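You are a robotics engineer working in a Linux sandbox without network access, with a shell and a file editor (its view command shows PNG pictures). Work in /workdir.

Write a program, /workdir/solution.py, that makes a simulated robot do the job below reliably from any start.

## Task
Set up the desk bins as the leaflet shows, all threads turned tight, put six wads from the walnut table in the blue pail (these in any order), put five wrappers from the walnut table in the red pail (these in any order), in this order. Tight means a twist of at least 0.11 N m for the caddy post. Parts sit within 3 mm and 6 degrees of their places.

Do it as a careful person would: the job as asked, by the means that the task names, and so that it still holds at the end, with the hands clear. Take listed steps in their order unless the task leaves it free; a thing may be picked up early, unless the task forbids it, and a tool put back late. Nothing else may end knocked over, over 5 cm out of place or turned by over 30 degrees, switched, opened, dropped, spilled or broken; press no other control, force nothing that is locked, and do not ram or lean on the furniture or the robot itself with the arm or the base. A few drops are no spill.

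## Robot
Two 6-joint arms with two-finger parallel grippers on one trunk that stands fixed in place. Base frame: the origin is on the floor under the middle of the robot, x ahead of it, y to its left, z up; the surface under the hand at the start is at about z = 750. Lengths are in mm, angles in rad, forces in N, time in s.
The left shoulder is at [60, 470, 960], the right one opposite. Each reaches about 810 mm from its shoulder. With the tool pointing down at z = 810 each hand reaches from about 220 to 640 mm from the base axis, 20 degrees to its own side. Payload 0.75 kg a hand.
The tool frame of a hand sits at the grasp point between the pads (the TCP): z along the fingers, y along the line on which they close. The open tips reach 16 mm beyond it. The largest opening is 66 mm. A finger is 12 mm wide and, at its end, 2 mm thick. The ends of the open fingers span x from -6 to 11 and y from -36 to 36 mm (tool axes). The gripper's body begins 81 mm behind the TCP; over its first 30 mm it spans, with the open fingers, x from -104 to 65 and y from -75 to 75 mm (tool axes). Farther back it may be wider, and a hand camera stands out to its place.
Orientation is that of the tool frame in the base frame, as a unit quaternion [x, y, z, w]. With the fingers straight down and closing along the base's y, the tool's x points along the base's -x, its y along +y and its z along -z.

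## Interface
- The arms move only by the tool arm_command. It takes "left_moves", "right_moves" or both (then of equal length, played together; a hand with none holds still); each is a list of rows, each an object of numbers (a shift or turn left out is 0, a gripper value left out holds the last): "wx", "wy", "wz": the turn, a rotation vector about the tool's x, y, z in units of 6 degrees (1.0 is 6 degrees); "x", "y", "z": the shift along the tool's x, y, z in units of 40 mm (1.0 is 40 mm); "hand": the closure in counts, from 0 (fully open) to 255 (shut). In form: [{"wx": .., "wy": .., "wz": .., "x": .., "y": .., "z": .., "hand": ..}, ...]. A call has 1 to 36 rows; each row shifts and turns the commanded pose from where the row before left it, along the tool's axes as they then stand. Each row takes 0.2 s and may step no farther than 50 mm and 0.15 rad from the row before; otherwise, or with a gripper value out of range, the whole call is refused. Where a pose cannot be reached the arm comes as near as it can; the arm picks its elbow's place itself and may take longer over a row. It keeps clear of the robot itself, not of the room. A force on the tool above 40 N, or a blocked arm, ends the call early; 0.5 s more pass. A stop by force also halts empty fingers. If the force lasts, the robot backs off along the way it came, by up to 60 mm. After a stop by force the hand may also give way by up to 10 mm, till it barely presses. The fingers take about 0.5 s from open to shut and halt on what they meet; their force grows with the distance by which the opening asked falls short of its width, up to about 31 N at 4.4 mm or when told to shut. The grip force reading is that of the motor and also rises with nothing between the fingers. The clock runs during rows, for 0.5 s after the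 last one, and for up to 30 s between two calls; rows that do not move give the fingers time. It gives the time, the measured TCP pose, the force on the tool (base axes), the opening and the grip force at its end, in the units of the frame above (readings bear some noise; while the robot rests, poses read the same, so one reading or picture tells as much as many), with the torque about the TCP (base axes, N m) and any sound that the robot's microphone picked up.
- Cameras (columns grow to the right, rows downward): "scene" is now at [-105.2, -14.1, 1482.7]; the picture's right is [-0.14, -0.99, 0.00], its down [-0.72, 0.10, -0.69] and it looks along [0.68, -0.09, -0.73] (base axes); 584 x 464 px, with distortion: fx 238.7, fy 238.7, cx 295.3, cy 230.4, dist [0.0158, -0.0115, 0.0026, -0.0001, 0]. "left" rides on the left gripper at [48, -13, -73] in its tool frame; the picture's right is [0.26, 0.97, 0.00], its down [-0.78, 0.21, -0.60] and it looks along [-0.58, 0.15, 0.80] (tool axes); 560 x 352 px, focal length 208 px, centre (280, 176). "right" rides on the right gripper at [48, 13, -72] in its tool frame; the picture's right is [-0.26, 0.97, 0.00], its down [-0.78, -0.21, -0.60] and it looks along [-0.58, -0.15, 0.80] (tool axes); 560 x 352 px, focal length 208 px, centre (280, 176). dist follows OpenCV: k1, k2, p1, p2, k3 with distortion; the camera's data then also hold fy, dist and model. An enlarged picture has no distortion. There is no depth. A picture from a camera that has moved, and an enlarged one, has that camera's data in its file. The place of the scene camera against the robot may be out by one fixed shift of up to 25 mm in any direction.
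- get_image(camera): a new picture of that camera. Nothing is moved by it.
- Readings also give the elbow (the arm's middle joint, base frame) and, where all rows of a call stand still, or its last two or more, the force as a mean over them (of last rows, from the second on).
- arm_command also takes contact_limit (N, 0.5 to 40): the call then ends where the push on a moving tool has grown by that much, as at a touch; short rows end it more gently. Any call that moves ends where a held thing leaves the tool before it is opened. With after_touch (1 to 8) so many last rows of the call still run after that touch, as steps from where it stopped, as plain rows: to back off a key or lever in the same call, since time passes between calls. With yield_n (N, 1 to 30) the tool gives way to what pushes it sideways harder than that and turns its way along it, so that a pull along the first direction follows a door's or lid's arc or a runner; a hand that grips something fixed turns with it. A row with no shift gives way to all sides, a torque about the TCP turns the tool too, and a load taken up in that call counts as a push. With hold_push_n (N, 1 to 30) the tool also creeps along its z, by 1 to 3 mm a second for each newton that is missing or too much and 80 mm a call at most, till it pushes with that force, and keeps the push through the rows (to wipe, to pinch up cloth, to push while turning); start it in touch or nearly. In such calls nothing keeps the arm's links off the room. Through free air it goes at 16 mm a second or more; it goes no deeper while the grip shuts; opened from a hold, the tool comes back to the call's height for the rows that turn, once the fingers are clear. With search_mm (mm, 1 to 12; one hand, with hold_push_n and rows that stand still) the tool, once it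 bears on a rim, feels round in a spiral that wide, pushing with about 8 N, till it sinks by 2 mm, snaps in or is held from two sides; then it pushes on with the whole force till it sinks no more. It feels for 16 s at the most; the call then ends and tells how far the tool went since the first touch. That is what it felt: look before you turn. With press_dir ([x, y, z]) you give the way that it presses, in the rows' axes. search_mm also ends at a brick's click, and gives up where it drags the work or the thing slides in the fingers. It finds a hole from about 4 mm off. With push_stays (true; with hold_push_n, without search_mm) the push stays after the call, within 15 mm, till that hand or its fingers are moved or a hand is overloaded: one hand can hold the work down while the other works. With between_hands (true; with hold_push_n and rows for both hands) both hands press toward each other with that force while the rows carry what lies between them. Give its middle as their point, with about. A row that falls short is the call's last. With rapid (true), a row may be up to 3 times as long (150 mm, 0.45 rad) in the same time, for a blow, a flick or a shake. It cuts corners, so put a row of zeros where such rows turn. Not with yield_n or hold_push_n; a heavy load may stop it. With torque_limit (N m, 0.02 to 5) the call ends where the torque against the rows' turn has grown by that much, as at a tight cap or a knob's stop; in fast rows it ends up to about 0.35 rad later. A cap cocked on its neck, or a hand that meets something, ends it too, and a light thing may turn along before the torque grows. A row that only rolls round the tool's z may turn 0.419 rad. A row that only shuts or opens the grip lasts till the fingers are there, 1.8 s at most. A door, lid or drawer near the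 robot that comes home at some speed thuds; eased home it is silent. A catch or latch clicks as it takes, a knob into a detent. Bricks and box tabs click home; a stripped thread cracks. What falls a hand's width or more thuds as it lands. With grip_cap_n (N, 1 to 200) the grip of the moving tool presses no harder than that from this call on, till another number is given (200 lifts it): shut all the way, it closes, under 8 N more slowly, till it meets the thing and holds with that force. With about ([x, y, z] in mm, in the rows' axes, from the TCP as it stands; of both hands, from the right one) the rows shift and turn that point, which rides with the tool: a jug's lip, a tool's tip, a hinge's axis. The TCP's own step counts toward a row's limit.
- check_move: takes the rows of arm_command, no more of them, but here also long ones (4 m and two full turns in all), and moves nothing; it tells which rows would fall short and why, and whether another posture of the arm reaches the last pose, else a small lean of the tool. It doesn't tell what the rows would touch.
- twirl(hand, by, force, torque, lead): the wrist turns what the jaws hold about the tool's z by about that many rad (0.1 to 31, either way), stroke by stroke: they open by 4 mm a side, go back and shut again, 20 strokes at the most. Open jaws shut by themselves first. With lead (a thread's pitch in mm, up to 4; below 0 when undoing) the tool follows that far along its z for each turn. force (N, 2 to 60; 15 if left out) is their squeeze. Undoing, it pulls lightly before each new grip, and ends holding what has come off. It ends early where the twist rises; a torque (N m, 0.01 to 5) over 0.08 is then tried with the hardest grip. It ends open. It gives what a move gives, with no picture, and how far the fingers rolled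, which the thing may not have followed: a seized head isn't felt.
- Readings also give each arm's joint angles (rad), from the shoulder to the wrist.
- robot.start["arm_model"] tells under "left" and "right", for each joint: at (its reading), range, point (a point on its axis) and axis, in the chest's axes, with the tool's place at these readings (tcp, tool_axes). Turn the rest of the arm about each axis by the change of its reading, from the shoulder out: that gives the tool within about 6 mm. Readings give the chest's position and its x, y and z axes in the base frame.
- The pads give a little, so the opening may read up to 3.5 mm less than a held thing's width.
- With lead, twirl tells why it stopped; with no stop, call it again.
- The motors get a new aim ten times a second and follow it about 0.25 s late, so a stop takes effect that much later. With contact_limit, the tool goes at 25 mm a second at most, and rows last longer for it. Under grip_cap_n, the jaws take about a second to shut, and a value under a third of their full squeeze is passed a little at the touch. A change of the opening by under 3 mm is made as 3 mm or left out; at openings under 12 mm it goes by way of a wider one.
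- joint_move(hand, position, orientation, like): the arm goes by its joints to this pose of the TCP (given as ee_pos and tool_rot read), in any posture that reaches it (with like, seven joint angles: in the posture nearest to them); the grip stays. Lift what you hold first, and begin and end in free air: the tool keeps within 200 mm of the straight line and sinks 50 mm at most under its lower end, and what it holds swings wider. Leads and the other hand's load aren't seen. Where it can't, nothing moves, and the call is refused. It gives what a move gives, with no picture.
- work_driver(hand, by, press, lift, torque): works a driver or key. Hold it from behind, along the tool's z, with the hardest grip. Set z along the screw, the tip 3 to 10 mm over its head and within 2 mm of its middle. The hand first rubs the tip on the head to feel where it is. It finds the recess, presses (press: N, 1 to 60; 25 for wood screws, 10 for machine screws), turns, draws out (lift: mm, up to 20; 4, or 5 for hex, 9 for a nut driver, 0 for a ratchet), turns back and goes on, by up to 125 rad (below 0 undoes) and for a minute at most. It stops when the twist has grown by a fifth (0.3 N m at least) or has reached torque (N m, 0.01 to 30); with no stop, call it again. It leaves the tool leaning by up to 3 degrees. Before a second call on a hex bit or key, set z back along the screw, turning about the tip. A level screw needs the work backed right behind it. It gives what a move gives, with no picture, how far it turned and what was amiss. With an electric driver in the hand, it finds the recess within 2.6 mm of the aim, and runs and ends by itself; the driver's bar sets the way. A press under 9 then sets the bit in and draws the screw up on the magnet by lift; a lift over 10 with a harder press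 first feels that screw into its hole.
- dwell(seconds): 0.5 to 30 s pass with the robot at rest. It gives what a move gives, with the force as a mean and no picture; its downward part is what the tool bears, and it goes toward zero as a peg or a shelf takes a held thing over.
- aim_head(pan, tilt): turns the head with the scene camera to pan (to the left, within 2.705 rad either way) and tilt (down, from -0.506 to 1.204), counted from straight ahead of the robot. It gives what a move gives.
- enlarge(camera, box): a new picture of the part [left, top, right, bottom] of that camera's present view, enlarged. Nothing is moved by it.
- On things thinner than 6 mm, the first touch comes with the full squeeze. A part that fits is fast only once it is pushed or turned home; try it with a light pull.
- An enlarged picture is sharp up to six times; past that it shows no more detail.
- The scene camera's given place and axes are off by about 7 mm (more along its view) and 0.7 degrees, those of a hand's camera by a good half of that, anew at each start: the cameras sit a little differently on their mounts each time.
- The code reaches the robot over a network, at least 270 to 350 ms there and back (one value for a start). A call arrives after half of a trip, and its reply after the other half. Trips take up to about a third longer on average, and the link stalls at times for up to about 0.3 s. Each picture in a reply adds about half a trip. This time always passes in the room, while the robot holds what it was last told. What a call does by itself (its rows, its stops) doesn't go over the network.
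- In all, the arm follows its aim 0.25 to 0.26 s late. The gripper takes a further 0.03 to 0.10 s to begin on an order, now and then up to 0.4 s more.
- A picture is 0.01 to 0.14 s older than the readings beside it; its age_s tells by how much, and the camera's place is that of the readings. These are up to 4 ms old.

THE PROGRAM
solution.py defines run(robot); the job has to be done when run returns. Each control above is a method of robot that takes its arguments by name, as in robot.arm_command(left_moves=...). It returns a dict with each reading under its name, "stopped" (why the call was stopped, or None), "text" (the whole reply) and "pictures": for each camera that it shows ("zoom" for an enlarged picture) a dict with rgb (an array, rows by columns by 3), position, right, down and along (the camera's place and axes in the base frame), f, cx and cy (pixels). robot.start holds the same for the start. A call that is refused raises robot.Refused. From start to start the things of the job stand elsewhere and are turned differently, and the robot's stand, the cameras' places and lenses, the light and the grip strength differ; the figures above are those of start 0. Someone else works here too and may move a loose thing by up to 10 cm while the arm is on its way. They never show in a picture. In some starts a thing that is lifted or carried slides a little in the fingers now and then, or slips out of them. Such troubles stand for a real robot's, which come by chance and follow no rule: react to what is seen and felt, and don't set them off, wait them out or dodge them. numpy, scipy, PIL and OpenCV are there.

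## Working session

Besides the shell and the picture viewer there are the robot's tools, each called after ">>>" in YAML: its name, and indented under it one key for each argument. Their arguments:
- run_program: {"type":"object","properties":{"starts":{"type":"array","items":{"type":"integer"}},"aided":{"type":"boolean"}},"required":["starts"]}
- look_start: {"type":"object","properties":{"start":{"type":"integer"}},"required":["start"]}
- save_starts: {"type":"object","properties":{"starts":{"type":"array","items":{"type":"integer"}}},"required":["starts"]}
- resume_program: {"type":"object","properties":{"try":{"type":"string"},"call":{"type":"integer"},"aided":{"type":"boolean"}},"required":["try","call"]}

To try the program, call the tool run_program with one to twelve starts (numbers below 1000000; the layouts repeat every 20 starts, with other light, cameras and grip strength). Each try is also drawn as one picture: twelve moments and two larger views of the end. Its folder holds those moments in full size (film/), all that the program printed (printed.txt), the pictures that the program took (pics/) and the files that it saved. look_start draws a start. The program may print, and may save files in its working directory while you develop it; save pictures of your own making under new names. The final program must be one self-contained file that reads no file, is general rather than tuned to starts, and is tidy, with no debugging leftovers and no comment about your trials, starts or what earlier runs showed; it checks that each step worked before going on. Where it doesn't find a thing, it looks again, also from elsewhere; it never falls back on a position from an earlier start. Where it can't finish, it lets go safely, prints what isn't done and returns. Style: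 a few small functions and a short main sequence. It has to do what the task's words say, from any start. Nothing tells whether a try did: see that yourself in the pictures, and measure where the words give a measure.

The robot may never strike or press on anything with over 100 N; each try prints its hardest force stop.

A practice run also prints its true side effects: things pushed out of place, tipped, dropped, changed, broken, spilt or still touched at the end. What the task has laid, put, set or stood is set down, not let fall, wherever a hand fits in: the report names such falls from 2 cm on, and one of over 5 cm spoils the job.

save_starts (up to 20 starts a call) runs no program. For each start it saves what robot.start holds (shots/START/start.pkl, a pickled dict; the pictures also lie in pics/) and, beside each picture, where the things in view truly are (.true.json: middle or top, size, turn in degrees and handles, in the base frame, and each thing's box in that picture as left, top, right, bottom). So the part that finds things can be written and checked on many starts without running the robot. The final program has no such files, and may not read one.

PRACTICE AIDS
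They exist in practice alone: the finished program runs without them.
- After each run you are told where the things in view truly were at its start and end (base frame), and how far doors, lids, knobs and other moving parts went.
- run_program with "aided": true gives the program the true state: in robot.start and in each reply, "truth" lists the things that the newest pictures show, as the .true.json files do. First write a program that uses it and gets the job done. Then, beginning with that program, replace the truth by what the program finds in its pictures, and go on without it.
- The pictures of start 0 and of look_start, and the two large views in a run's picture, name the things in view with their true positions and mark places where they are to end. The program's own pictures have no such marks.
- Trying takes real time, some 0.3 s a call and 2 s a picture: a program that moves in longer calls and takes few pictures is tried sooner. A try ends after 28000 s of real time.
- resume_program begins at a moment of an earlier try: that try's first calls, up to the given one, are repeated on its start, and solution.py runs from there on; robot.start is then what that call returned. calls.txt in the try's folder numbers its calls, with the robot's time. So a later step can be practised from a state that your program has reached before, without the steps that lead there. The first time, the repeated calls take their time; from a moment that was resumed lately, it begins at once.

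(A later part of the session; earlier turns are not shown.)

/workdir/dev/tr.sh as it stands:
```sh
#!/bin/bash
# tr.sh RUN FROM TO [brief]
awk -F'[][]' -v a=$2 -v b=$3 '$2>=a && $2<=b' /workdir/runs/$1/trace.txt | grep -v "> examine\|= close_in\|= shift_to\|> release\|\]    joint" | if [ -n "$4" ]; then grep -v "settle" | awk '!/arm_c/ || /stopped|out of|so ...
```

>>> run_program:
  starts: [67,68,69,70,71,72,73,75,77,79,82,83]
  aided: true

```text
start 67: the program ran to its end; ended at 1658 s after 986 calls; force stops 0; side effects: none; picture: runs/070_start67/film.png
truly, at the start (base frame, mm): bin caddy middle [610.0, -118.0, 765.0], turned -90.0 degrees; blue pail middle [613.0, 124.0, 810.0], turned -83.0 degrees; blue sign middle [416.0, -510.0, 779.0], turned -65.0 degrees; red pail middle [559.0, -351.0, 810.0], turned 179.0 degrees; red sign middle [384.0, -525.0, 779.0], turned -65.0 degrees; caddy post middle [448.0, -496.0, 834.0], turned 115.0 degrees; carrying knob middle [292.0, -17.0, 767.0], turned 162.0 degrees; yellow pail ring middle [744.0, 297.0, 758.0], turned 163.0 degrees; green pail ring middle [685.0, -541.0, 758.0], turned 146.0 degrees; wad middle [371.0, 25.0, 763.0], turned 140.0 degrees; blue pail top [613.0, 124.0, 754.0], turned -83.0 degrees; wad middle [422.0, 138.0, 763.0], turned -146.0 degrees; wad middle [310.0, -293.0, 763.0], turned 75.0 degrees; wad middle [392.0, 293.0, 762.0], turned -84.0 degrees; wad middle [489.0, 64.0, 761.0], turned -12.0 degrees; wad middle [439.0, -302.0, 762.0], turned -151.0 degrees
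truly, at the end (base frame, mm): bin caddy middle [336.0, 6.0, 765.0], turned -92.0 degrees; blue pail middle [355.0, 87.0, 818.0], turned -94.0 degrees; blue sign middle [279.0, 89.0, 779.0], turned -92.0 degrees; red pail middle [346.0, -76.0, 818.0], turned -90.0 degrees; red sign middle [271.0, -70.0, 779.0], turned -93.0 degrees; caddy post middle [350.0, 6.0, 842.0], turned -23.0 degrees; carrying knob middle [350.0, 6.0, 923.0], turned 115.0 degrees; yellow pail ring middle [355.0, 87.0, 874.0], turned 67.0 degrees; green pail ring middle [346.0, -76.0, 874.0], turned -124.0 degrees; wad middle [355.0, 85.0, 775.0], turned -115.0 degrees; blue pail top [355.0, 87.0, 762.0], turned -94.0 degrees; wad middle [324.0, 96.0, 778.0], turned -105.0 degrees; wad middle [384.0, 106.0, 779.0], turned -52.0 degrees; wad middle [362.0, 91.0, 799.0], turned -65.0 degrees; wad middle [371.0, 55.0, 779.0], turned -145.0 degrees; wad middle [353.0, 118.0, 781.0], turned -164.0 degrees
[986] DONE

start 68: the program ran to its end; ended at 731 s after 419 calls; force stops 0; side effects: none; picture: runs/070_start68/film.png
truly, at the start (base frame, mm): bin caddy middle [543.0, 66.0, 765.0], turned -92.0 degrees; blue pail middle [627.0, 370.0, 810.0], turned -75.0 degrees; blue sign middle [508.0, -359.0, 779.0], turned -100.0 degrees; red pail middle [672.0, -171.0, 810.0], turned -88.0 degrees; red sign middle [473.0, -353.0, 779.0], turned -100.0 degrees; caddy post middle [542.0, -365.0, 834.0], turned 80.0 degrees; carrying knob middle [519.0, 256.0, 767.0], turned 97.0 degrees; yellow pail ring middle [689.0, 575.0, 758.0], turned -68.0 degrees; green pail ring middle [709.0, -332.0, 758.0], turned -171.0 degrees; wad middle [349.0, -28.0, 763.0], turned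 -51.0 degrees; wad middle [314.0, -171.0, 762.0], turned 49.0 degrees; wad middle [385.0, 81.0, 762.0], turned -55.0 degrees; wad middle [440.0, 399.0, 761.0], turned -155.0 degrees; wad middle [677.0, 164.0, 763.0], turned -98.0 degrees; wad middle [451.0, -194.0, 763.0], turned -12.0 degrees; wrapper middle [415.0, 254.0, 760.0], turned -86.0 degrees
truly, at the end (base frame, mm): bin caddy middle [347.0, 5.0, 765.0], turned -92.0 degrees; blue pail middle [365.0, 86.0, 818.0], turned -91.0 degrees; blue sign middle [505.0, -359.0, 779.0], turned -101.0 degrees; red pail middle [739.0, -173.0, 810.0], turned -87.0 degrees; red sign middle [470.0, -353.0, 779.0], turned -101.0 degrees; caddy post middle [361.0, 5.0, 842.0], turned -87.0 degrees; carrying knob middle [361.0, 5.0, 923.0], turned 64.0 degrees; yellow pail ring middle [689.0, 575.0, 758.0], turned -68.0 degrees; green pail ring middle [709.0, -332.0, 758.0], turned -171.0 degrees; wad middle [326.0, 345.0, 762.0], turned 88.0 degrees; blue pail top [365.0, 86.0, 762.0], turned -91.0 degrees; wad middle [296.0, 266.0, 763.0], turned 52.0 degrees; wad middle [336.0, 412.0, 762.0], turned -56.0 degrees; wad middle [388.0, -240.0, 763.0], turned -12.0 degrees; wad middle [677.0, 164.0, 763.0], turned -98.0 degrees; wad middle [440.0, 399.0, 761.0], turned -155.0 degrees
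[362] trouble mount red pail . : the fingers missed the red pail
[369] trouble mount red pail . : there is no way to take the red pail
[374] trouble mount red pail . : there is no way to take the red pail
[379] trouble mount red pail . : there is no way to take the red pail
[384] trouble mount red pail . : there is no way to take the red pail
[389] trouble mount red pail . : there is no way to take the red pail
[394] trouble mount red pail . : there is no way to take the red pail
[399] trouble mount red pail . : there is no way to take the red pail
[404] trouble mount red pail . : there is no way to take the red pail
[409] trouble mount red pail . : there is no way to take the red pail
[414] trouble mount red pail . : there is no way to take the red pail
[419] trouble mount red pail . : there is no way to take the red pail
[419] FAILED attempt Trouble(Trouble('there is no way to take the red pail'))

start 69: the program ran to its end; ended at 1151 s after 746 calls; force stops 0; side effects: bins blue sign is still touched; picture: runs/070_start69/film.png
truly, at the start (base frame, mm): bin caddy middle [536.0, -60.0, 765.0], turned -90.0 degrees; blue pail middle [635.0, 189.0, 810.0], turned -104.0 degrees; blue sign middle [433.0, -468.0, 779.0], turned -95.0 degrees; red pail middle [517.0, -298.0, 810.0], turned -180.0 degrees; red sign middle [398.0, -465.0, 779.0], turned -95.0 degrees; caddy post middle [468.0, -471.0, 834.0], turned 85.0 degrees; carrying knob middle [425.0, 330.0, 767.0], turned -28.0 degrees; yellow pail ring middle [674.0, 392.0, 758.0], turned 171.0 degrees; green pail ring middle [719.0, -498.0, 758.0], turned -17.0 degrees; wad middle [419.0, -94.0, 763.0], turned -126.0 degrees; wad middle [299.0, 84.0, 761.0], turned 179.0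 degrees; wad middle [252.0, -340.0, 763.0], turned 121.0 degrees; wad middle [481.0, -569.0, 762.0], turned -80.0 degrees; wad middle [316.0, -4.0, 762.0], turned -74.0 degrees; wad middle [412.0, 20.0, 763.0], turned -158.0 degrees; wrapper middle [384.0, -199.0, 760.0], turned 1.0 degrees
truly, at the end (base frame, mm): bin caddy middle [348.0, 12.0, 765.0], turned -90.0 degrees; blue pail middle [362.0, 90.0, 818.0], turned -89.0 degrees; blue sign middle [278.0, 104.0, 810.0], turned -88.0 degrees; red pail middle [361.0, -67.0, 818.0], turned -88.0 degrees; red sign middle [287.0, -69.0, 779.0], turned -90.0 degrees; caddy post middle [362.0, 12.0, 842.0], turned -115.0 degrees; carrying knob middle [362.0, 12.0, 923.0], turned -118.0 degrees; yellow pail ring middle [362.0, 90.0, 874.0], turned 109.0 degrees; green pail ring middle [361.0, -67.0, 874.0], turned 75.0 degrees; wad middle [332.0, 337.0, 761.0], turned 178.0 degrees; blue pail top [362.0, 90.0, 762.0], turned -89.0 degrees; wad middle [275.0, 295.0, 762.0], turned 61.0 degrees; wad middle [374.0, 397.0, 763.0], turned -68.0 degrees; wad middle [420.0, 249.0, 763.0], turned -83.0 degrees; wad middle [252.0, -340.0, 763.0], turned 121.0 degrees; wrapper middle [335.0, -335.0, 760.0], turned 7.0 degrees
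[657] trouble mount blue sign . : the blue sign does not go into its place
[736] trouble mount blue sign . : the blue sign does not go into its place
[737] trouble in recover: the left arm has no clear way
[738] trouble in recover: the left arm has no clear way
[739] trouble in recover: the left arm has no clear way
[740] trouble in recover: the left arm has no clear way
[741] trouble in recover: the left arm has no clear way
[742] trouble in recover: the left arm has no clear way
[743] trouble in recover: the left arm has no clear way
[744] trouble in recover: the left arm has no clear way
[745] trouble in recover: the left arm has no clear way
[746] trouble in recover: the left arm has no clear way
[746] FAILED attempt Trouble(Trouble('the left arm has no clear way'))

start 70: the program ran to its end; ended at 1268 s after 825 calls; force stops 0; side effects: none; picture: runs/070_start70/film.png
truly, at the start (base frame, mm): bin caddy middle [569.0, -34.0, 765.0], turned -84.0 degrees; blue pail middle [620.0, 235.0, 810.0], turned 38.0 degrees; blue sign middle [350.0, -390.0, 779.0], turned -75.0 degrees; red pail middle [602.0, -286.0, 810.0], turned -87.0 degrees; red sign middle [316.0, -399.0, 779.0], turned -75.0 degrees; caddy post middle [384.0, -381.0, 834.0], turned 105.0 degrees; carrying knob middle [294.0, 415.0, 767.0], turned -42.0 degrees; yellow pail ring middle [690.0, 446.0, 758.0], turned 16.0 degrees; green pail ring middle [593.0, -465.0, 758.0], turned -36.0 degrees; wad middle [484.0, 176.0, 762.0], turned 36.0 degrees; wad middle [354.0, -129.0, 763.0], turned 28.0 degrees; wad middle [440.0, -117.0, 763.0], turned -72.0 degrees; wad middle [374.0, 73.0, 763.0], turned 152.0 degrees; wad middle [293.0, 68.0, 762.0], turned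 -62.0 degrees; wad middle [327.0, 335.0, 761.0], turned 158.0 degrees; wrapper middle [469.0, -275.0, 760.0], turned 2.0 degrees
truly, at the end (base frame, mm): bin caddy middle [352.0, -5.0, 765.0], turned -90.0 degrees; blue pail middle [367.0, 73.0, 818.0], turned -87.0 degrees; blue sign middle [348.0, -391.0, 779.0], turned -75.0 degrees; red pail middle [364.0, -86.0, 818.0], turned -90.0 degrees; red sign middle [290.0, -84.0, 779.0], turned -91.0 degrees; caddy post middle [366.0, -5.0, 842.0], turned 74.0 degrees; carrying knob middle [366.0, -5.0, 923.0], turned -162.0 degrees; yellow pail ring middle [367.0, 73.0, 874.0], turned -71.0 degrees; green pail ring middle [364.0, -86.0, 874.0], turned 54.0 degrees; wad middle [279.0, 272.0, 762.0], turned -14.0 degrees; blue pail top [367.0, 73.0, 762.0], turned -87.0 degrees; wad middle [391.0, 369.0, 763.0], turned 115.0 degrees; wad middle [349.0, 227.0, 763.0], turned -117.0 degrees; wad middle [443.0, 338.0, 763.0], turned -159.0 degrees; wad middle [366.0, 460.0, 762.0], turned 37.0 degrees; wad middle [327.0, 335.0, 761.0], turned 158.0 degrees
[771] trouble mount blue sign . : there is no way to take the blue sign
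[776] trouble mount blue sign . : there is no way to take the blue sign
[781] trouble mount blue sign . : there is no way to take the blue sign
[786] trouble mount blue sign . : there is no way to take the blue sign
[791] trouble mount blue sign . : there is no way to take the blue sign
[795] trouble mount blue sign . : there is no way to take the blue sign
[800] trouble mount blue sign . : there is no way to take the blue sign
[805] trouble mount blue sign . : there is no way to take the blue sign
[810] trouble mount blue sign . : there is no way to take the blue sign
[815] trouble mount blue sign . : there is no way to take the blue sign
[820] trouble mount blue sign . : there is no way to take the blue sign
[825] trouble mount blue sign . : there is no way to take the blue sign
[825] FAILED attempt Trouble(Trouble('there is no way to take the blue sign'))

start 71: the program ran to its end; ended at 1553 s after 878 calls; force stops 0; side effects: none; picture: runs/070_start71/film.png
truly, at the start (base frame, mm): bin caddy middle [597.0, -102.0, 765.0], turned -102.0 degrees; blue pail middle [662.0, 147.0, 810.0], turned -92.0 degrees; blue sign middle [492.0, -552.0, 779.0], turned -91.0 degrees; red pail middle [748.0, -345.0, 810.0], turned 3.0 degrees; red sign middle [457.0, -551.0, 779.0], turned -91.0 degrees; caddy post middle [527.0, -553.0, 834.0], turned 89.0 degrees; carrying knob middle [491.0, 274.0, 767.0], turned 58.0 degrees; yellow pail ring middle [736.0, 311.0, 758.0], turned 7.0 degrees; green pail ring middle [720.0, -522.0, 758.0], turned 152.0 degrees; wad middle [487.0, -441.0, 763.0], turned -136.0 degrees; wad middle [458.0, -199.0, 762.0], turned -91.0 degrees; wad middle [481.0, 124.0, 761.0], turned -79.0 degrees; wad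 middle [278.0, -391.0, 763.0], turned -36.0 degrees; wad middle [423.0, -305.0, 762.0], turned -68.0 degrees; wad middle [324.0, 41.0, 763.0], turned 61.0 degrees; wrapper middle [385.0, -423.0, 760.0], turned 162.0 degrees
truly, at the end (base frame, mm): bin caddy middle [343.0, 3.0, 765.0], turned -91.0 degrees; blue pail middle [359.0, 82.0, 818.0], turned -89.0 degrees; blue sign middle [284.0, 84.0, 779.0], turned -91.0 degrees; red pail middle [357.0, -78.0, 818.0], turned -92.0 degrees; red sign middle [281.0, -74.0, 779.0], turned -92.0 degrees; caddy post middle [357.0, 3.0, 842.0], turned -78.0 degrees; carrying knob middle [357.0, 3.0, 923.0], turned -64.0 degrees; yellow pail ring middle [359.0, 82.0, 874.0], turned 4.0 degrees; green pail ring middle [357.0, -78.0, 874.0], turned -116.0 degrees; wad middle [373.0, 53.0, 777.0], turned 9.0 degrees; blue pail top [359.0, 82.0, 762.0], turned -89.0 degrees; wad middle [352.0, 86.0, 773.0], turned -39.0 degrees; wad middle [395.0, 79.0, 791.0], turned 130.0 degrees; wad middle [380.0, 109.0, 778.0], turned 145.0 degrees; wad middle [365.0, 80.0, 795.0], turned 89.0 degrees; wrapper middle [349.0, -75.0, 771.0], turned 125.0 degrees
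[878] DONE

start 72: the program ran to its end; ended at 1421 s after 826 calls; force stops 0; side effects: none; picture: runs/070_start72/film.png
truly, at the start (base frame, mm): bin caddy middle [548.0, 138.0, 765.0], turned -86.0 degrees; blue pail middle [610.0, 420.0, 810.0], turned -93.0 degrees; blue sign middle [444.0, -240.0, 779.0], turned -83.0 degrees; red pail middle [618.0, -115.0, 810.0], turned -78.0 degrees; red sign middle [409.0, -244.0, 779.0], turned -83.0 degrees; caddy post middle [479.0, -236.0, 834.0], turned 97.0 degrees; carrying knob middle [285.0, 470.0, 767.0], turned -160.0 degrees; yellow pail ring middle [765.0, 590.0, 758.0], turned 92.0 degrees; green pail ring middle [593.0, -308.0, 758.0], turned -9.0 degrees; wad middle [401.0, 279.0, 761.0], turned -126.0 degrees; wad middle [300.0, -237.0, 762.0], turned -152.0 degrees; wad middle [414.0, -1.0, 763.0], turned -40.0 degrees; wad middle [396.0, 196.0, 763.0], turned -177.0 degrees; wad middle [669.0, 130.0, 763.0], turned -102.0 degrees; wad middle [335.0, 253.0, 762.0], turned 96.0 degrees; wrapper middle [339.0, -165.0, 760.0], turned -6.0 degrees
truly, at the end (base frame, mm): bin caddy middle [346.0, -8.0, 765.0], turned -92.0 degrees; blue pail middle [365.0, 70.0, 818.0], turned -93.0 degrees; blue sign middle [288.0, 75.0, 779.0], turned -92.0 degrees; red pail middle [356.0, -89.0, 818.0], turned -94.0 degrees; red sign middle [282.0, -85.0, 779.0], turned -92.0 degrees; caddy post middle [360.0, -9.0, 842.0], turned -150.0 degrees; carrying knob middle [360.0, -9.0, 923.0], turned 18.0 degrees; yellow pail ring middle [365.0, 70.0, 874.0], turned -2.0 degrees; green pail ring middle [356.0, -89.0, 874.0], turned 49.0 degrees; wad middle [333.0, 69.0, 780.0],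 turned 165.0 degrees; blue pail top [365.0, 70.0, 762.0], turned -93.0 degrees; wad middle [390.0, 75.0, 775.0], turned -153.0 degrees; wad middle [383.0, 44.0, 778.0], turned -162.0 degrees; wad middle [355.0, 99.0, 778.0], turned 47.0 degrees; wad middle [365.0, 62.0, 794.0], turned -175.0 degrees; wad middle [383.0, 101.0, 797.0], turned 142.0 degrees
[826] DONE

start 73: the program ran to its end; ended at 1613 s after 939 calls; force stops 1, the hardest at 40 N; side effects: none; picture: runs/070_start73/film.png
truly, at the start (base frame, mm): bin caddy middle [532.0, -54.0, 765.0], turned -92.0 degrees; blue pail middle [544.0, 191.0, 810.0], turned -90.0 degrees; blue sign middle [408.0, -463.0, 779.0], turned -107.0 degrees; red pail middle [613.0, -331.0, 810.0], turned -99.0 degrees; red sign middle [374.0, -453.0, 779.0], turned -107.0 degrees; caddy post middle [441.0, -473.0, 834.0], turned 73.0 degrees; carrying knob middle [434.0, 273.0, 767.0], turned -155.0 degrees; yellow pail ring middle [622.0, 403.0, 758.0], turned 112.0 degrees; green pail ring middle [682.0, -524.0, 758.0], turned 27.0 degrees; wad middle [319.0, 50.0, 762.0], turned -96.0 degrees; wad middle [669.0, 135.0, 762.0], turned -44.0 degrees; wad middle [673.0, -120.0, 763.0], turned -150.0 degrees; wad middle [301.0, 278.0, 761.0], turned 54.0 degrees; wad middle [403.0, -160.0, 763.0], turned -16.0 degrees; wad middle [390.0, 16.0, 763.0], turned -7.0 degrees; wrapper middle [324.0, -218.0, 759.0], turned 81.0 degrees
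truly, at the end (base frame, mm): bin caddy middle [345.0, 7.0, 765.0], turned -93.0 degrees; blue pail middle [365.0, 86.0, 818.0], turned -93.0 degrees; blue sign middle [289.0, 90.0, 779.0], turned -93.0 degrees; red pail middle [354.0, -73.0, 818.0], turned -93.0 degrees; red sign middle [280.0, -68.0, 779.0], turned -93.0 degrees; caddy post middle [359.0, 6.0, 842.0], turned 59.0 degrees; carrying knob middle [359.0, 6.0, 923.0], turned -158.0 degrees; yellow pail ring middle [365.0, 86.0, 874.0], turned 51.0 degrees; green pail ring middle [354.0, -73.0, 874.0], turned 111.0 degrees; wad middle [363.0, 85.0, 774.0], turned -112.0 degrees; blue pail top [365.0, 86.0, 762.0], turned -93.0 degrees; wad middle [382.0, 60.0, 778.0], turned -131.0 degrees; wad middle [386.0, 112.0, 779.0], turned 135.0 degrees; wad middle [337.0, 98.0, 777.0], turned 61.0 degrees; wad middle [341.0, 61.0, 783.0], turned -64.0 degrees; wad middle [372.0, 98.0, 803.0], turned 54.0 degrees
[107] trouble fetch_caddy 1 : the wrapper has slipped out of the fingers
[850] trouble bin_piece wrapper red pail : the wrapper has slipped out of the fingers
[939] DONE

start 75: the program ran to its end; ended at 1956 s after 1157 calls; force stops 0; side effects: none; picture: runs/070_start75/film.png
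truly, at the start (base frame, mm): bin caddy middle [541.0, 157.0, 765.0], turned -91.0 degrees; blue pail middle [634.0, 401.0, 810.0], turned 177.0 degrees; blue sign middle [433.0, -292.0, 779.0], turned -95.0 degrees; red pail middle [647.0, -118.0, 810.0], turned -102.0 degrees; red sign middle [399.0, -288.0, 779.0], turned -95.0 degrees; caddy post middle [468.0, -295.0, 834.0], turned 85.0 degrees; carrying knob middle [421.0, 554.0, 767.0], turned -155.0 degrees; yellow pail ring middle [680.0, 618.0, 758.0], turned 145.0 degrees; green pail ring middle [614.0, -314.0, 758.0], turned -69.0 degrees; wad middle [349.0, 364.0, 763.0], turned 144.0 degrees; wad middle [485.0, 469.0, 761.0], turned 6.0 degrees; wad middle [405.0, 88.0, 763.0], turned -40.0 degrees; wad middle [280.0, -22.0, 762.0], turned 23.0 degrees; wad middle [423.0, 252.0, 763.0], turned 94.0 degrees; wad middle [672.0, 170.0, 762.0], turned -73.0 degrees; wrapper middle [512.0, -44.0, 760.0], turned 173.0 degrees
truly, at the end (base frame, mm): bin caddy middle [344.0, -6.0, 765.0], turned -92.0 degrees; blue pail middle [358.0, 74.0, 818.0], turned -93.0 degrees; blue sign middle [286.0, 77.0, 779.0], turned -93.0 degrees; red pail middle [353.0, -88.0, 818.0], turned -94.0 degrees; red sign middle [280.0, -82.0, 779.0], turned -92.0 degrees; caddy post middle [358.0, -6.0, 842.0], turned 52.0 degrees; carrying knob middle [358.0, -6.0, 923.0], turned 142.0 degrees; yellow pail ring middle [358.0, 74.0, 874.0], turned 146.0 degrees; green pail ring middle [353.0, -88.0, 874.0], turned -11.0 degrees; blue pail top [358.0, 74.0, 762.0], turned -93.0 degrees; wad middle [330.0, 94.0, 785.0], turned -8.0 degrees; wad middle [360.0, 75.0, 775.0], turned 73.0 degrees; wad middle [392.0, 79.0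, 779.0], turned 94.0 degrees; wad middle [365.0, 83.0, 797.0], turned -74.0 degrees; wad middle [326.0, 67.0, 809.0], turned -11.0 degrees; wrapper middle [352.0, -89.0, 772.0], turned 123.0 degrees
[581] trouble mount yellow ring . : the yellow ring does not go into its place
[672] trouble mount yellow ring . : the yellow ring does not go into its place
[701] trouble mount yellow ring . : the yellow ring has slipped out of the fingers
[1157] DONE

start 77: the program ran to its end; ended at 3640 s after 1773 calls; force stops 0; side effects: none; picture: runs/070_start77/film.png
truly, at the start (base frame, mm): bin caddy middle [499.0, 137.0, 765.0], turned -75.0 degrees; blue pail middle [595.0, 380.0, 810.0], turned -86.0 degrees; blue sign middle [477.0, -309.0, 779.0], turned -101.0 degrees; red pail middle [595.0, -105.0, 810.0], turned -90.0 degrees; red sign middle [442.0, -302.0, 779.0], turned -101.0 degrees; caddy post middle [511.0, -315.0, 834.0], turned 79.0 degrees; carrying knob middle [439.0, 532.0, 767.0], turned 95.0 degrees; yellow pail ring middle [553.0, 655.0, 758.0], turned 162.0 degrees; green pail ring middle [620.0, -258.0, 758.0], turned -91.0 degrees; blue pail top [595.0, 380.0, 754.0], turned -86.0 degrees; wad middle [477.0, -402.0, 763.0], turned -172.0 degrees; wad middle [422.0, -160.0, 762.0], turned 4.0 degrees; wad middle [376.0, -280.0, 763.0], turned 178.0 degrees; wad middle [559.0, 518.0, 762.0], turned 61.0 degrees; wad middle [360.0, 429.0, 763.0], turned -124.0 degrees; wrapper middle [442.0, 410.0, 760.0], turned -102.0 degrees
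truly, at the end (base frame, mm): bin caddy middle [335.0, -18.0, 765.0], turned -92.0 degrees; blue pail middle [353.0, 60.0, 818.0], turned -92.0 degrees; blue sign middle [278.0, 63.0, 779.0], turned -92.0 degrees; red pail middle [345.0, -98.0, 818.0], turned -91.0 degrees; red sign middle [272.0, -95.0, 779.0], turned -92.0 degrees; caddy post middle [349.0, -18.0, 842.0], turned -4.0 degrees; carrying knob middle [349.0, -18.0, 923.0], turned 92.0 degrees; yellow pail ring middle [353.0, 60.0, 874.0], turned 40.0 degrees; green pail ring middle [345.0, -98.0, 874.0], turned -39.0 degrees; wad middle [351.0, 26.0, 781.0], turned 169.0 degrees; blue pail top [353.0, 60.0, 762.0], turned -92.0 degrees; wad middle [350.0, 56.0, 775.0], turned 135.0 degrees; wad middle [355.0, 68.0, 799.0], turned -52.0 degrees; wad middle [353.0, 95.0, 811.0], turned -8.0 degrees; wrapper middle [323.0, -99.0, 788.0], turned 71.0 degrees; red pail top [345.0, -98.0, 762.0], turned -91.0 degrees
[860] trouble bin_piece wrapper red pail : the wrapper could not be taken
[976] trouble bin_piece wrapper red pail : the wrapper could not be taken
[1016] trouble bin_piece wrapper red pail : no further wrapper is to be had
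[1134] trouble bin_piece wrapper red pail : the wrapper could not be taken
[1237] trouble bin_piece wrapper red pail : the wrapper could not be taken
[1277] trouble bin_piece wrapper red pail : no further wrapper is to be had
[1356] trouble bin_piece wrapper red pail : the wrapper could not be taken
[1472] trouble bin_piece wrapper red pail : the wrapper could not be taken
[1512] trouble bin_piece wrapper red pail : no further wrapper is to be had
[1617] trouble bin_piece wrapper red pail : the wrapper could not be taken
[1733] trouble bin_piece wrapper red pail : the wrapper could not be taken
[1773] trouble bin_piece wrapper red pail : no further wrapper is to be had
[1773] FAILED attempt Trouble(Trouble('no further wrapper is to be had'))

start 79: the program ran to its end; ended at 1486 s after 844 calls; force stops 0; side effects: none; picture: runs/070_start79/film.png
truly, at the start (base frame, mm): bin caddy middle [549.0, -165.0, 765.0], turned -93.0 degrees; blue pail middle [634.0, 78.0, 810.0], turned -163.0 degrees; blue sign middle [445.0, -542.0, 779.0], turned -100.0 degrees; red pail middle [667.0, -406.0, 810.0], turned -78.0 degrees; red sign middle [411.0, -536.0, 779.0], turned -100.0 degrees; caddy post middle [480.0, -548.0, 834.0], turned 80.0 degrees; carrying knob middle [311.0, 253.0, 767.0], turned 12.0 degrees; yellow pail ring middle [720.0, 292.0, 758.0], turned -65.0 degrees; green pail ring middle [664.0, -601.0, 758.0], turned -129.0 degrees; wad middle [353.0, -372.0, 762.0], turned 125.0 degrees; wad middle [346.0, -266.0, 763.0], turned -19.0 degrees; wad middle [337.0, -587.0, 763.0], turned -158.0 degrees; wad middle [490.0, 124.0, 762.0], turned -113.0 degrees; wad middle [415.0, -152.0, 763.0], turned -15.0 degrees; wrapper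 middle [348.0, -488.0, 760.0], turned 87.0 degrees; red pail top [667.0, -406.0, 754.0], turned -78.0 degrees
truly, at the end (base frame, mm): bin caddy middle [345.0, -10.0, 765.0], turned -91.0 degrees; blue pail middle [360.0, 70.0, 818.0], turned -91.0 degrees; blue sign middle [284.0, 70.0, 779.0], turned -90.0 degrees; red pail middle [358.0, -89.0, 818.0], turned -93.0 degrees; red sign middle [283.0, -89.0, 779.0], turned -91.0 degrees; caddy post middle [359.0, -10.0, 842.0], turned 89.0 degrees; carrying knob middle [359.0, -10.0, 923.0], turned 71.0 degrees; yellow pail ring middle [360.0, 70.0, 874.0], turned -73.0 degrees; green pail ring middle [358.0, -89.0, 874.0], turned -39.0 degrees; wad middle [358.0, 69.0, 775.0], turned -86.0 degrees; blue pail top [360.0, 70.0, 762.0], turned -91.0 degrees; wad middle [366.0, 105.0, 781.0], turned -25.0 degrees; wad middle [386.0, 50.0, 777.0], turned -120.0 degrees; wad middle [378.0, 81.0, 795.0], turned 167.0 degrees; wad middle [364.0, 53.0, 804.0], turned -59.0 degrees; wrapper middle [367.0, -78.0, 771.0], turned -40.0 degrees
[844] DONE

start 82: the program ran to its end; ended at 1563 s after 928 calls; force stops 0; side effects: none; picture: runs/070_start82/film.png
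truly, at the start (base frame, mm): bin caddy middle [536.0, -160.0, 765.0], turned -90.0 degrees; blue pail middle [643.0, 77.0, 810.0], turned 6.0 degrees; blue sign middle [451.0, -562.0, 779.0], turned -86.0 degrees; red pail middle [632.0, -403.0, 810.0], turned -87.0 degrees; red sign middle [416.0, -565.0, 779.0], turned -86.0 degrees; caddy post middle [486.0, -560.0, 834.0], turned 94.0 degrees; carrying knob middle [436.0, 371.0, 767.0], turned 7.0 degrees; yellow pail ring middle [583.0, 230.0, 758.0], turned -84.0 degrees; green pail ring middle [702.0, -593.0, 758.0], turned -126.0 degrees; wad middle [516.0, 385.0, 761.0], turned 166.0 degrees; wad middle [308.0, -569.0, 762.0], turned 166.0 degrees; wad middle [694.0, -207.0, 763.0], turned 60.0 degrees; wad middle [309.0, 269.0, 762.0], turned 42.0 degrees; wad middle [429.0, 57.0, 763.0], turned 91.0 degrees; wad middle [506.0, -373.0, 763.0], turned -177.0 degrees; wrapper middle [321.0, -173.0, 760.0], turned 150.0 degrees
truly, at the end (base frame, mm): bin caddy middle [335.0, 5.0, 765.0], turned -92.0 degrees; blue pail middle [354.0, 86.0, 818.0], turned -92.0 degrees; blue sign middle [277.0, 87.0, 779.0], turned -92.0 degrees; red pail middle [347.0, -75.0, 818.0], turned -90.0 degrees; red sign middle [272.0, -72.0, 779.0], turned -92.0 degrees; caddy post middle [349.0, 4.0, 842.0], turned -73.0 degrees; carrying knob middle [349.0, 4.0, 923.0], turned -56.0 degrees; yellow pail ring middle [354.0, 86.0, 874.0], turned -86.0 degrees; green pail ring middle [347.0, -75.0, 874.0], turned -37.0 degrees; wad middle [368.0, 55.0, 778.0], turned 25.0 degrees; blue pail top [354.0, 86.0, 762.0], turned -92.0 degrees; wad middle [350.0, 84.0, 774.0], turned 52.0 degrees; wad middle [360.0, 120.0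, 776.0], turned 168.0 degrees; wad middle [387.0, 95.0, 781.0], turned 82.0 degrees; wad middle [361.0, 86.0, 795.0], turned -44.0 degrees; wad middle [365.0, 119.0, 807.0], turned -42.0 degrees
[465] trouble mount yellow ring . : the fingers missed the yellow ring
[817] trouble bin_strays wad blue pail : the wad is no longer where it was
[928] DONE

start 83: the program ran to its end; ended at 1539 s after 889 calls; force stops 0; side effects: none; picture: runs/070_start83/film.png
truly, at the start (base frame, mm): bin caddy middle [616.0, 103.0, 765.0], turned -85.0 degrees; blue pail middle [640.0, 370.0, 810.0], turned -84.0 degrees; blue sign middle [485.0, -315.0, 779.0], turned -90.0 degrees; red pail middle [687.0, -163.0, 810.0], turned -101.0 degrees; red sign middle [450.0, -315.0, 779.0], turned -90.0 degrees; caddy post middle [520.0, -315.0, 834.0], turned 90.0 degrees; carrying knob middle [576.0, 491.0, 767.0], turned -90.0 degrees; yellow pail ring middle [767.0, 570.0, 758.0], turned -134.0 degrees; green pail ring middle [687.0, -332.0, 758.0], turned -107.0 degrees; wad middle [535.0, 302.0, 763.0], turned -100.0 degrees; wad middle [294.0, 55.0, 763.0], turned 72.0 degrees; wad middle [569.0, -139.0, 763.0], turned -7.0 degrees; wad middle [387.0, 314.0, 762.0], turned 172.0 degrees; wad middle [435.0, 398.0, 761.0], turned -159.0 degrees; wad middle [274.0, -313.0, 762.0], turned -61.0 degrees; wrapper middle [448.0, 513.0, 760.0], turned -126.0 degrees
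truly, at the end (base frame, mm): bin caddy middle [354.0, 6.0, 765.0], turned -93.0 degrees; blue pail middle [374.0, 85.0, 818.0], turned -93.0 degrees; blue sign middle [298.0, 88.0, 779.0], turned -92.0 degrees; red pail middle [365.0, -75.0, 818.0], turned -95.0 degrees; red sign middle [289.0, -70.0, 779.0], turned -93.0 degrees; caddy post middle [368.0, 5.0, 842.0], turned -143.0 degrees; carrying knob middle [368.0, 5.0, 923.0], turned -122.0 degrees; yellow pail ring middle [374.0, 85.0, 874.0], turned 132.0 degrees; green pail ring middle [365.0, -75.0, 874.0], turned -51.0 degrees; wad middle [372.0, 83.0, 775.0], turned 108.0 degrees; blue pail top [374.0, 85.0, 762.0], turned -93.0 degrees; wad middle [404.0, 105.0, 799.0], turned 133.0 degrees; wad middle [378.0, 117.0, 779.0], turned 164.0 degrees; wad middle [405.0, 74.0, 776.0], turned -92.0 degrees; wad middle [381.0, 85.0, 798.0], turned 132.0 degrees; wrapper middle [355.0, -81.0, 772.0], turned -67.0 degrees
[716] trouble bin_piece wad blue pail : the fingers missed the wad
[889] DONE
```

```bash
cd /workdir && W=200 dev/tr.sh 070_start69 560 612 b | cut -c1-200 | head -70
```

```text
[560] fit blue sign <[ 425.6 -470.7 758. ] y-94.6 t0.0> d [-0.2 0.1 -0. 0. -0. -0. ] share 1.00 TRUE [431, -467, 779] y-94 t0
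[560] fit blue sign <[ 425.1 -470.7 758. ] y-94.6 t0.0> d [-0.6 -0. -0. 0. -0. 0. ] share 0.43 TRUE [431, -467, 779] y-94 t0
[560] = examine right blue sign -> True 0.1s
[562] trim [0.0, 0.0] obs [0.76, 0.28]
[566] > hand_over right left . <[289.3 8.7 971. ] y-90.5 t0.0> <[285.5 88.7 758. ] y-90.5 t0.0>
[569] fit blue sign <[290.2 6.3 973.4] y-90.1 t1.0> d [ 1. -1.5 0.6 -0.1 -0.8 0.2] share 0.80 TRUE [292, 11, 992] y-89 t0
[570] trim [0.18, -0.05] obs [0.28, -0.08]
[570] > close_in left blue sign . <[-25. 0. 41.] y180.0 t56.0>
[574] fit blue sign <[289. 8.2 973.3] y-89.8 t0.4> d [-0.2 -0. 0. 0. 0. 0.4] share 0.98 TRUE [291, 12, 992] y-90 t0
[574] fit blue sign <[289.8 8.2 973.3] y-89.8 t0.4> d [ 0.8 0. -0. -0. -0. 0. ] share 0.73 TRUE [291, 12, 992] y-90 t0
[574] = examine left blue sign -> True 0.1s
[576] trim [0.0, 0.0] obs [0.85, -0.09]
[578] weigh [0.18, -0.05] -> [0.28, -0.08]
[581] > hook_in left <[285.5 88.7 758. ] y-90.5 t0.0> 13.70
[581] > put_in left <[285.6 84.8 762.9] y-90.5 t8.0> 13.70
[586] fit blue sign <[275.8 96.1 788.7] y-90.8 t7.8> d [ 1.3 -0.1 -3. 0.1 -0.4 -0.2] share 0.50 TRUE [277, 103, 809] y-90 t8
[586] fit blue sign <[275.9 96.1 788.8] y-90.8 t7.8> d [-0. 1.3 -2.5 0.4 -0.6 -0.3] share 0.50 TRUE [277, 103, 809] y-90 t8
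[586] fit blue sign <[281.2 100.2 790.7] y-81.2 t8.6> d [ 5.5 12.5 -7.8 11.4 1.3 9.2] share 0.53 TRUE [277, 103, 809] y-90 t8
[586] fit blue sign <[275.9 96.1 788.8] y-90.8 t7.8> d [ -0.2 -7.3 3.1 -11.6 -0.5 -0.6] share 0.50 TRUE [277, 103, 809] y-90 t8
[586] fit blue sign <[283. 71.3 796.9] y-88.2 t51.5> d [ 7.4 -10.5 -11. -18.2 -3.5 5.6] share 0.32 TRUE [277, 103, 809] y-90 t8
[586] fit blue sign <[275.9 96.1 788.7] y-90.8 t7.7> d [ -0.3 -17.6 7.1 -24.6 -0.3 -0.8] share 0.50 TRUE [277, 103, 809] y-90 t8
[588] fit caddy <[345.6 7.9 750. ] y-90.6 t0.0> d [ 0.3 -0.2 0. 0. 0. -0.1] share 0.62 TRUE [347, 12, 765] y-90 t0
[589] trim [0.0, 0.0] obs [0.78, -0.21]
[593] fit blue sign <[288.4 79.9 777.1] y-90.9 t9.0> d [ 1. -1. -0.9 0.1 0. -0.1] share 1.00 TRUE [290, 88, 797] y-90 t8
[593] is_down blue sign False 14.8<12.2 [ 2.5 -4.7 14.2 -1. -0.2 -0.3] w 2.9
[597] fit blue sign <[276.2 96.1 793.8] y-90.7 t7.4> d [ 0.5 0.1 0.7 0.3 0. -0. ] share 0.50 TRUE [277, 103, 813] y-90 t7
[597] fit blue sign <[276.5 96.5 793.5] y-90.3 t6.7> d [ 0.2 0.9 0.1 1.2 -0.1 0.3] share 0.50 TRUE [277, 103, 813] y-90 t7
[597] fit blue sign <[285.3 100. 779.5] y-75.4 t7.3> d [ 9.2 12.2 -21. 12.4 3.2 14.8] share 0.29 TRUE [277, 103, 813] y-90 t7
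[597] fit blue sign <[276.5 96.5 793.5] y-90.3 t6.6> d [ 0.2 -8.2 5.5 -10.8 -0.1 0.2] share 0.50 TRUE [277, 103, 813] y-90 t7
[597] fit blue sign <[279. 71.5 808.3] y-99.1 t48.3> d [ 2.9 -9.6 -1.6 -14.7 -8.6 -0. ] share 0.23 TRUE [277, 103, 813] y-90 t7
[597] fit blue sign <[281.4 97.3 785.3] y-82.5 t7.0> d [ 5.1 -18.4 0.9 -10.1 -0.8 7.9] share 0.57 TRUE [277, 103, 813] y-90 t7
[599] fit caddy <[345.4 7.8 750. ] y-90.9 t0.0> d [-0.2 -0.2 0. 0. 0. -0.3] share 0.62 TRUE [347, 12, 765] y-90 t0
[601] trim [-0.14, 0.01] obs [-0.2, 0.1]
[605] fit blue sign <[288.5 80.7 777.2] y-90.9 t8.9> d [ 0.7 -1.2 -0.6 0.1 0. -0.1] share 1.00 TRUE [290, 88, 797] y-90 t7
[605] is_down blue sign False 15.0<12.2 [ 3.6 -4.1 14.4 -0.9 -0.4 0. ] w 2.9
[609] fit blue sign <[275.7 96.3 794.6] y-91.1 t7.7> d [ 0.6 0.2 0.2 0.4 0. -0. ] share 0.50 TRUE [277, 103, 814] y-90 t7
[609] fit blue sign <[276. 96.9 794.1] y-90.5 t6.5> d [ 0.2 1.5 -0.4 1.7 0. 0.5] share 0.51 TRUE [277, 103, 814] y-90 t7
[609] fit blue sign <[279.7 99.3 795.3] y-83.9 t7.2> d [ 4.1 11.7 -6.4 13. 1.3 7. ] share 0.54 TRUE [277, 103, 814] y-90 t7
[609] fit blue sign <[276. 96.9 794. ] y-90.5 t6.4> d [ 0.2 -7.5 5.1 -10.2 0.1 0.5] share 0.50 TRUE [277, 103, 814] y-90 t7
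[609] fit blue sign <[279.3 77.8 804.7] y-94.7 t47.8> d [ 3.7 -3.4 -6.5 -14.1 -6.4 2.6] share 0.25 TRUE [277, 103, 814] y-90 t7
[609] fit blue sign <[277.2 93.5 791.8] y-89.3 t4.6> d [ 1.3 -21.7 6.5 -21.4 0.4 1.7] share 0.41 TRUE [277, 103, 814] y-90 t7
[611] fit caddy <[345.3 7.5 750. ] y-90.9 t0.0> d [-0.1 -0.2 0. 0. 0. -0. ] share 0.63 TRUE [347, 12, 765] y-90 t0
```

```bash
cd /workdir && W=200 dev/tr.sh 070_start69 581 606 | grep -v "share 0.[2345][1-9]" | cut -c1-200 | head -50; W=400 dev/pic.py 070_start69:f586,f593,f588 4
```

```text
[581] arm_c r n=4 p=[ 300.4 -53.3 1043.9] F=[ 3.3 4.6 -0.9] w=13.0 T=-0.1 t=953.5
[581] > hook_in left <[285.5 88.7 758. ] y-90.5 t0.0> 13.70
[581] > put_in left <[285.6 84.8 762.9] y-90.5 t8.0> 13.70
[582] arm_c r n=15 p=[ 282.5 -519.6 1079.6] F=[ 3.3 -1.1 1.3] w=13.0 T=0.02 t=957.3
[584] arm_c l n=9 p=[267.1 127.5 825.1] F=[-0.7 0.4 1.9] w=2.9 T=-0.04 t=961.0
[586] fit blue sign <[275.8 96.1 788.7] y-90.8 t7.8> d [ 1.3 -0.1 -3. 0.1 -0.4 -0.2] share 0.50 TRUE [277, 103, 809] y-90 t8
[586] fit blue sign <[275.9 96.1 788.8] y-90.8 t7.8> d [-0. 1.3 -2.5 0.4 -0.6 -0.3] share 0.50 TRUE [277, 103, 809] y-90 t8
[586] fit blue sign <[275.9 96.1 788.8] y-90.8 t7.8> d [ -0.2 -7.3 3.1 -11.6 -0.5 -0.6] share 0.50 TRUE [277, 103, 809] y-90 t8
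[586] fit blue sign <[275.9 96.1 788.7] y-90.8 t7.7> d [ -0.3 -17.6 7.1 -24.6 -0.3 -0.8] share 0.50 TRUE [277, 103, 809] y-90 t8
[588] fit caddy <[345.6 7.9 750. ] y-90.6 t0.0> d [ 0.3 -0.2 0. 0. 0. -0.1] share 0.62 TRUE [347, 12, 765] y-90 t0
[589] arm_c l n=2 p=[278.9 114.5 818.3] F=[-2.3 1.1 1.3] w=2.9 T=-0.01 t=964.2
[589] settle [-0.1 -0.5 0.1 0.2 -0.3 -0.1] -> [-0.1 -0.5 0.1 0.2 -0.3 -0.1] 0
[589] trim [0.0, 0.0] obs [0.78, -0.21]
[590] arm_c l n=4 p=[280.1 112.5 813.3] F=[-4.4 5. 12.4] w=2.9 T=-0.03 t=965.8
[591] arm_c l n=3 p=[280.4 112. 813.1] F=[-0.9 1.6 17. ] w=2.9 T=-0.07 t=967.2
[593] fit blue sign <[288.4 79.9 777.1] y-90.9 t9.0> d [ 1. -1. -0.9 0.1 0. -0.1] share 1.00 TRUE [290, 88, 797] y-90 t8
[593] is_down blue sign False 14.8<12.2 [ 2.5 -4.7 14.2 -1. -0.2 -0.3] w 2.9
[594] arm_c l n=5 p=[278.7 115.5 817.3] F=[ 2. -1.3 0.3] w=2.9 T=-0.04 t=969.9
[595] arm_c l n=4 p=[268.7 126.5 829.5] F=[ 2.1 -1.1 -0.7] w=2.9 T=0.02 t=971.5
[597] fit blue sign <[276.2 96.1 793.8] y-90.7 t7.4> d [ 0.5 0.1 0.7 0.3 0. -0. ] share 0.50 TRUE [277, 103, 813] y-90 t7
[597] fit blue sign <[276.5 96.5 793.5] y-90.3 t6.7> d [ 0.2 0.9 0.1 1.2 -0.1 0.3] share 0.50 TRUE [277, 103, 813] y-90 t7
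[597] fit blue sign <[276.5 96.5 793.5] y-90.3 t6.6> d [ 0.2 -8.2 5.5 -10.8 -0.1 0.2] share 0.50 TRUE [277, 103, 813] y-90 t7
[599] fit caddy <[345.4 7.8 750. ] y-90.9 t0.0> d [-0.2 -0.2 0. 0. 0. -0.3] share 0.62 TRUE [347, 12, 765] y-90 t0
[600] arm_c l n=2 p=[279.7 114.6 817. ] F=[-2.3 1.7 2.1] w=2.9 T=0.06 t=974.8
[601] arm_c l n=11 p=[278.4 115.7 816.5] F=[-0.7 0.9 0.3] w=2.9 T=-0.04 t=977.8
[601] settle [ 1.7 -0.6 -1.1 -0.2 -0. -0.1] -> [ 0.3 0.5 -1.7 0.2 -0. 0.1] 1
[601] trim [-0.14, 0.01] obs [-0.2, 0.1]
[602] arm_c l n=4 p=[280.1 113.9 813.1] F=[-3.3 5.1 12.1] w=2.9 T=0.01 t=979.4
[603] arm_c l n=2 p=[280.4 112.9 812.9] F=[-3.6 3.9 13.6] w=2.9 T=0.04 t=980.5
[605] fit blue sign <[288.5 80.7 777.2] y-90.9 t8.9> d [ 0.7 -1.2 -0.6 0.1 0. -0.1] share 1.00 TRUE [290, 88, 797] y-90 t7
[605] is_down blue sign False 15.0<12.2 [ 3.6 -4.1 14.4 -0.9 -0.4 0. ] w 2.9
[606] arm_c l n=5 p=[278.5 115. 819.8] F=[ 0.9 -1.4 0.1] w=2.9 T=-0.01 t=983.2
```

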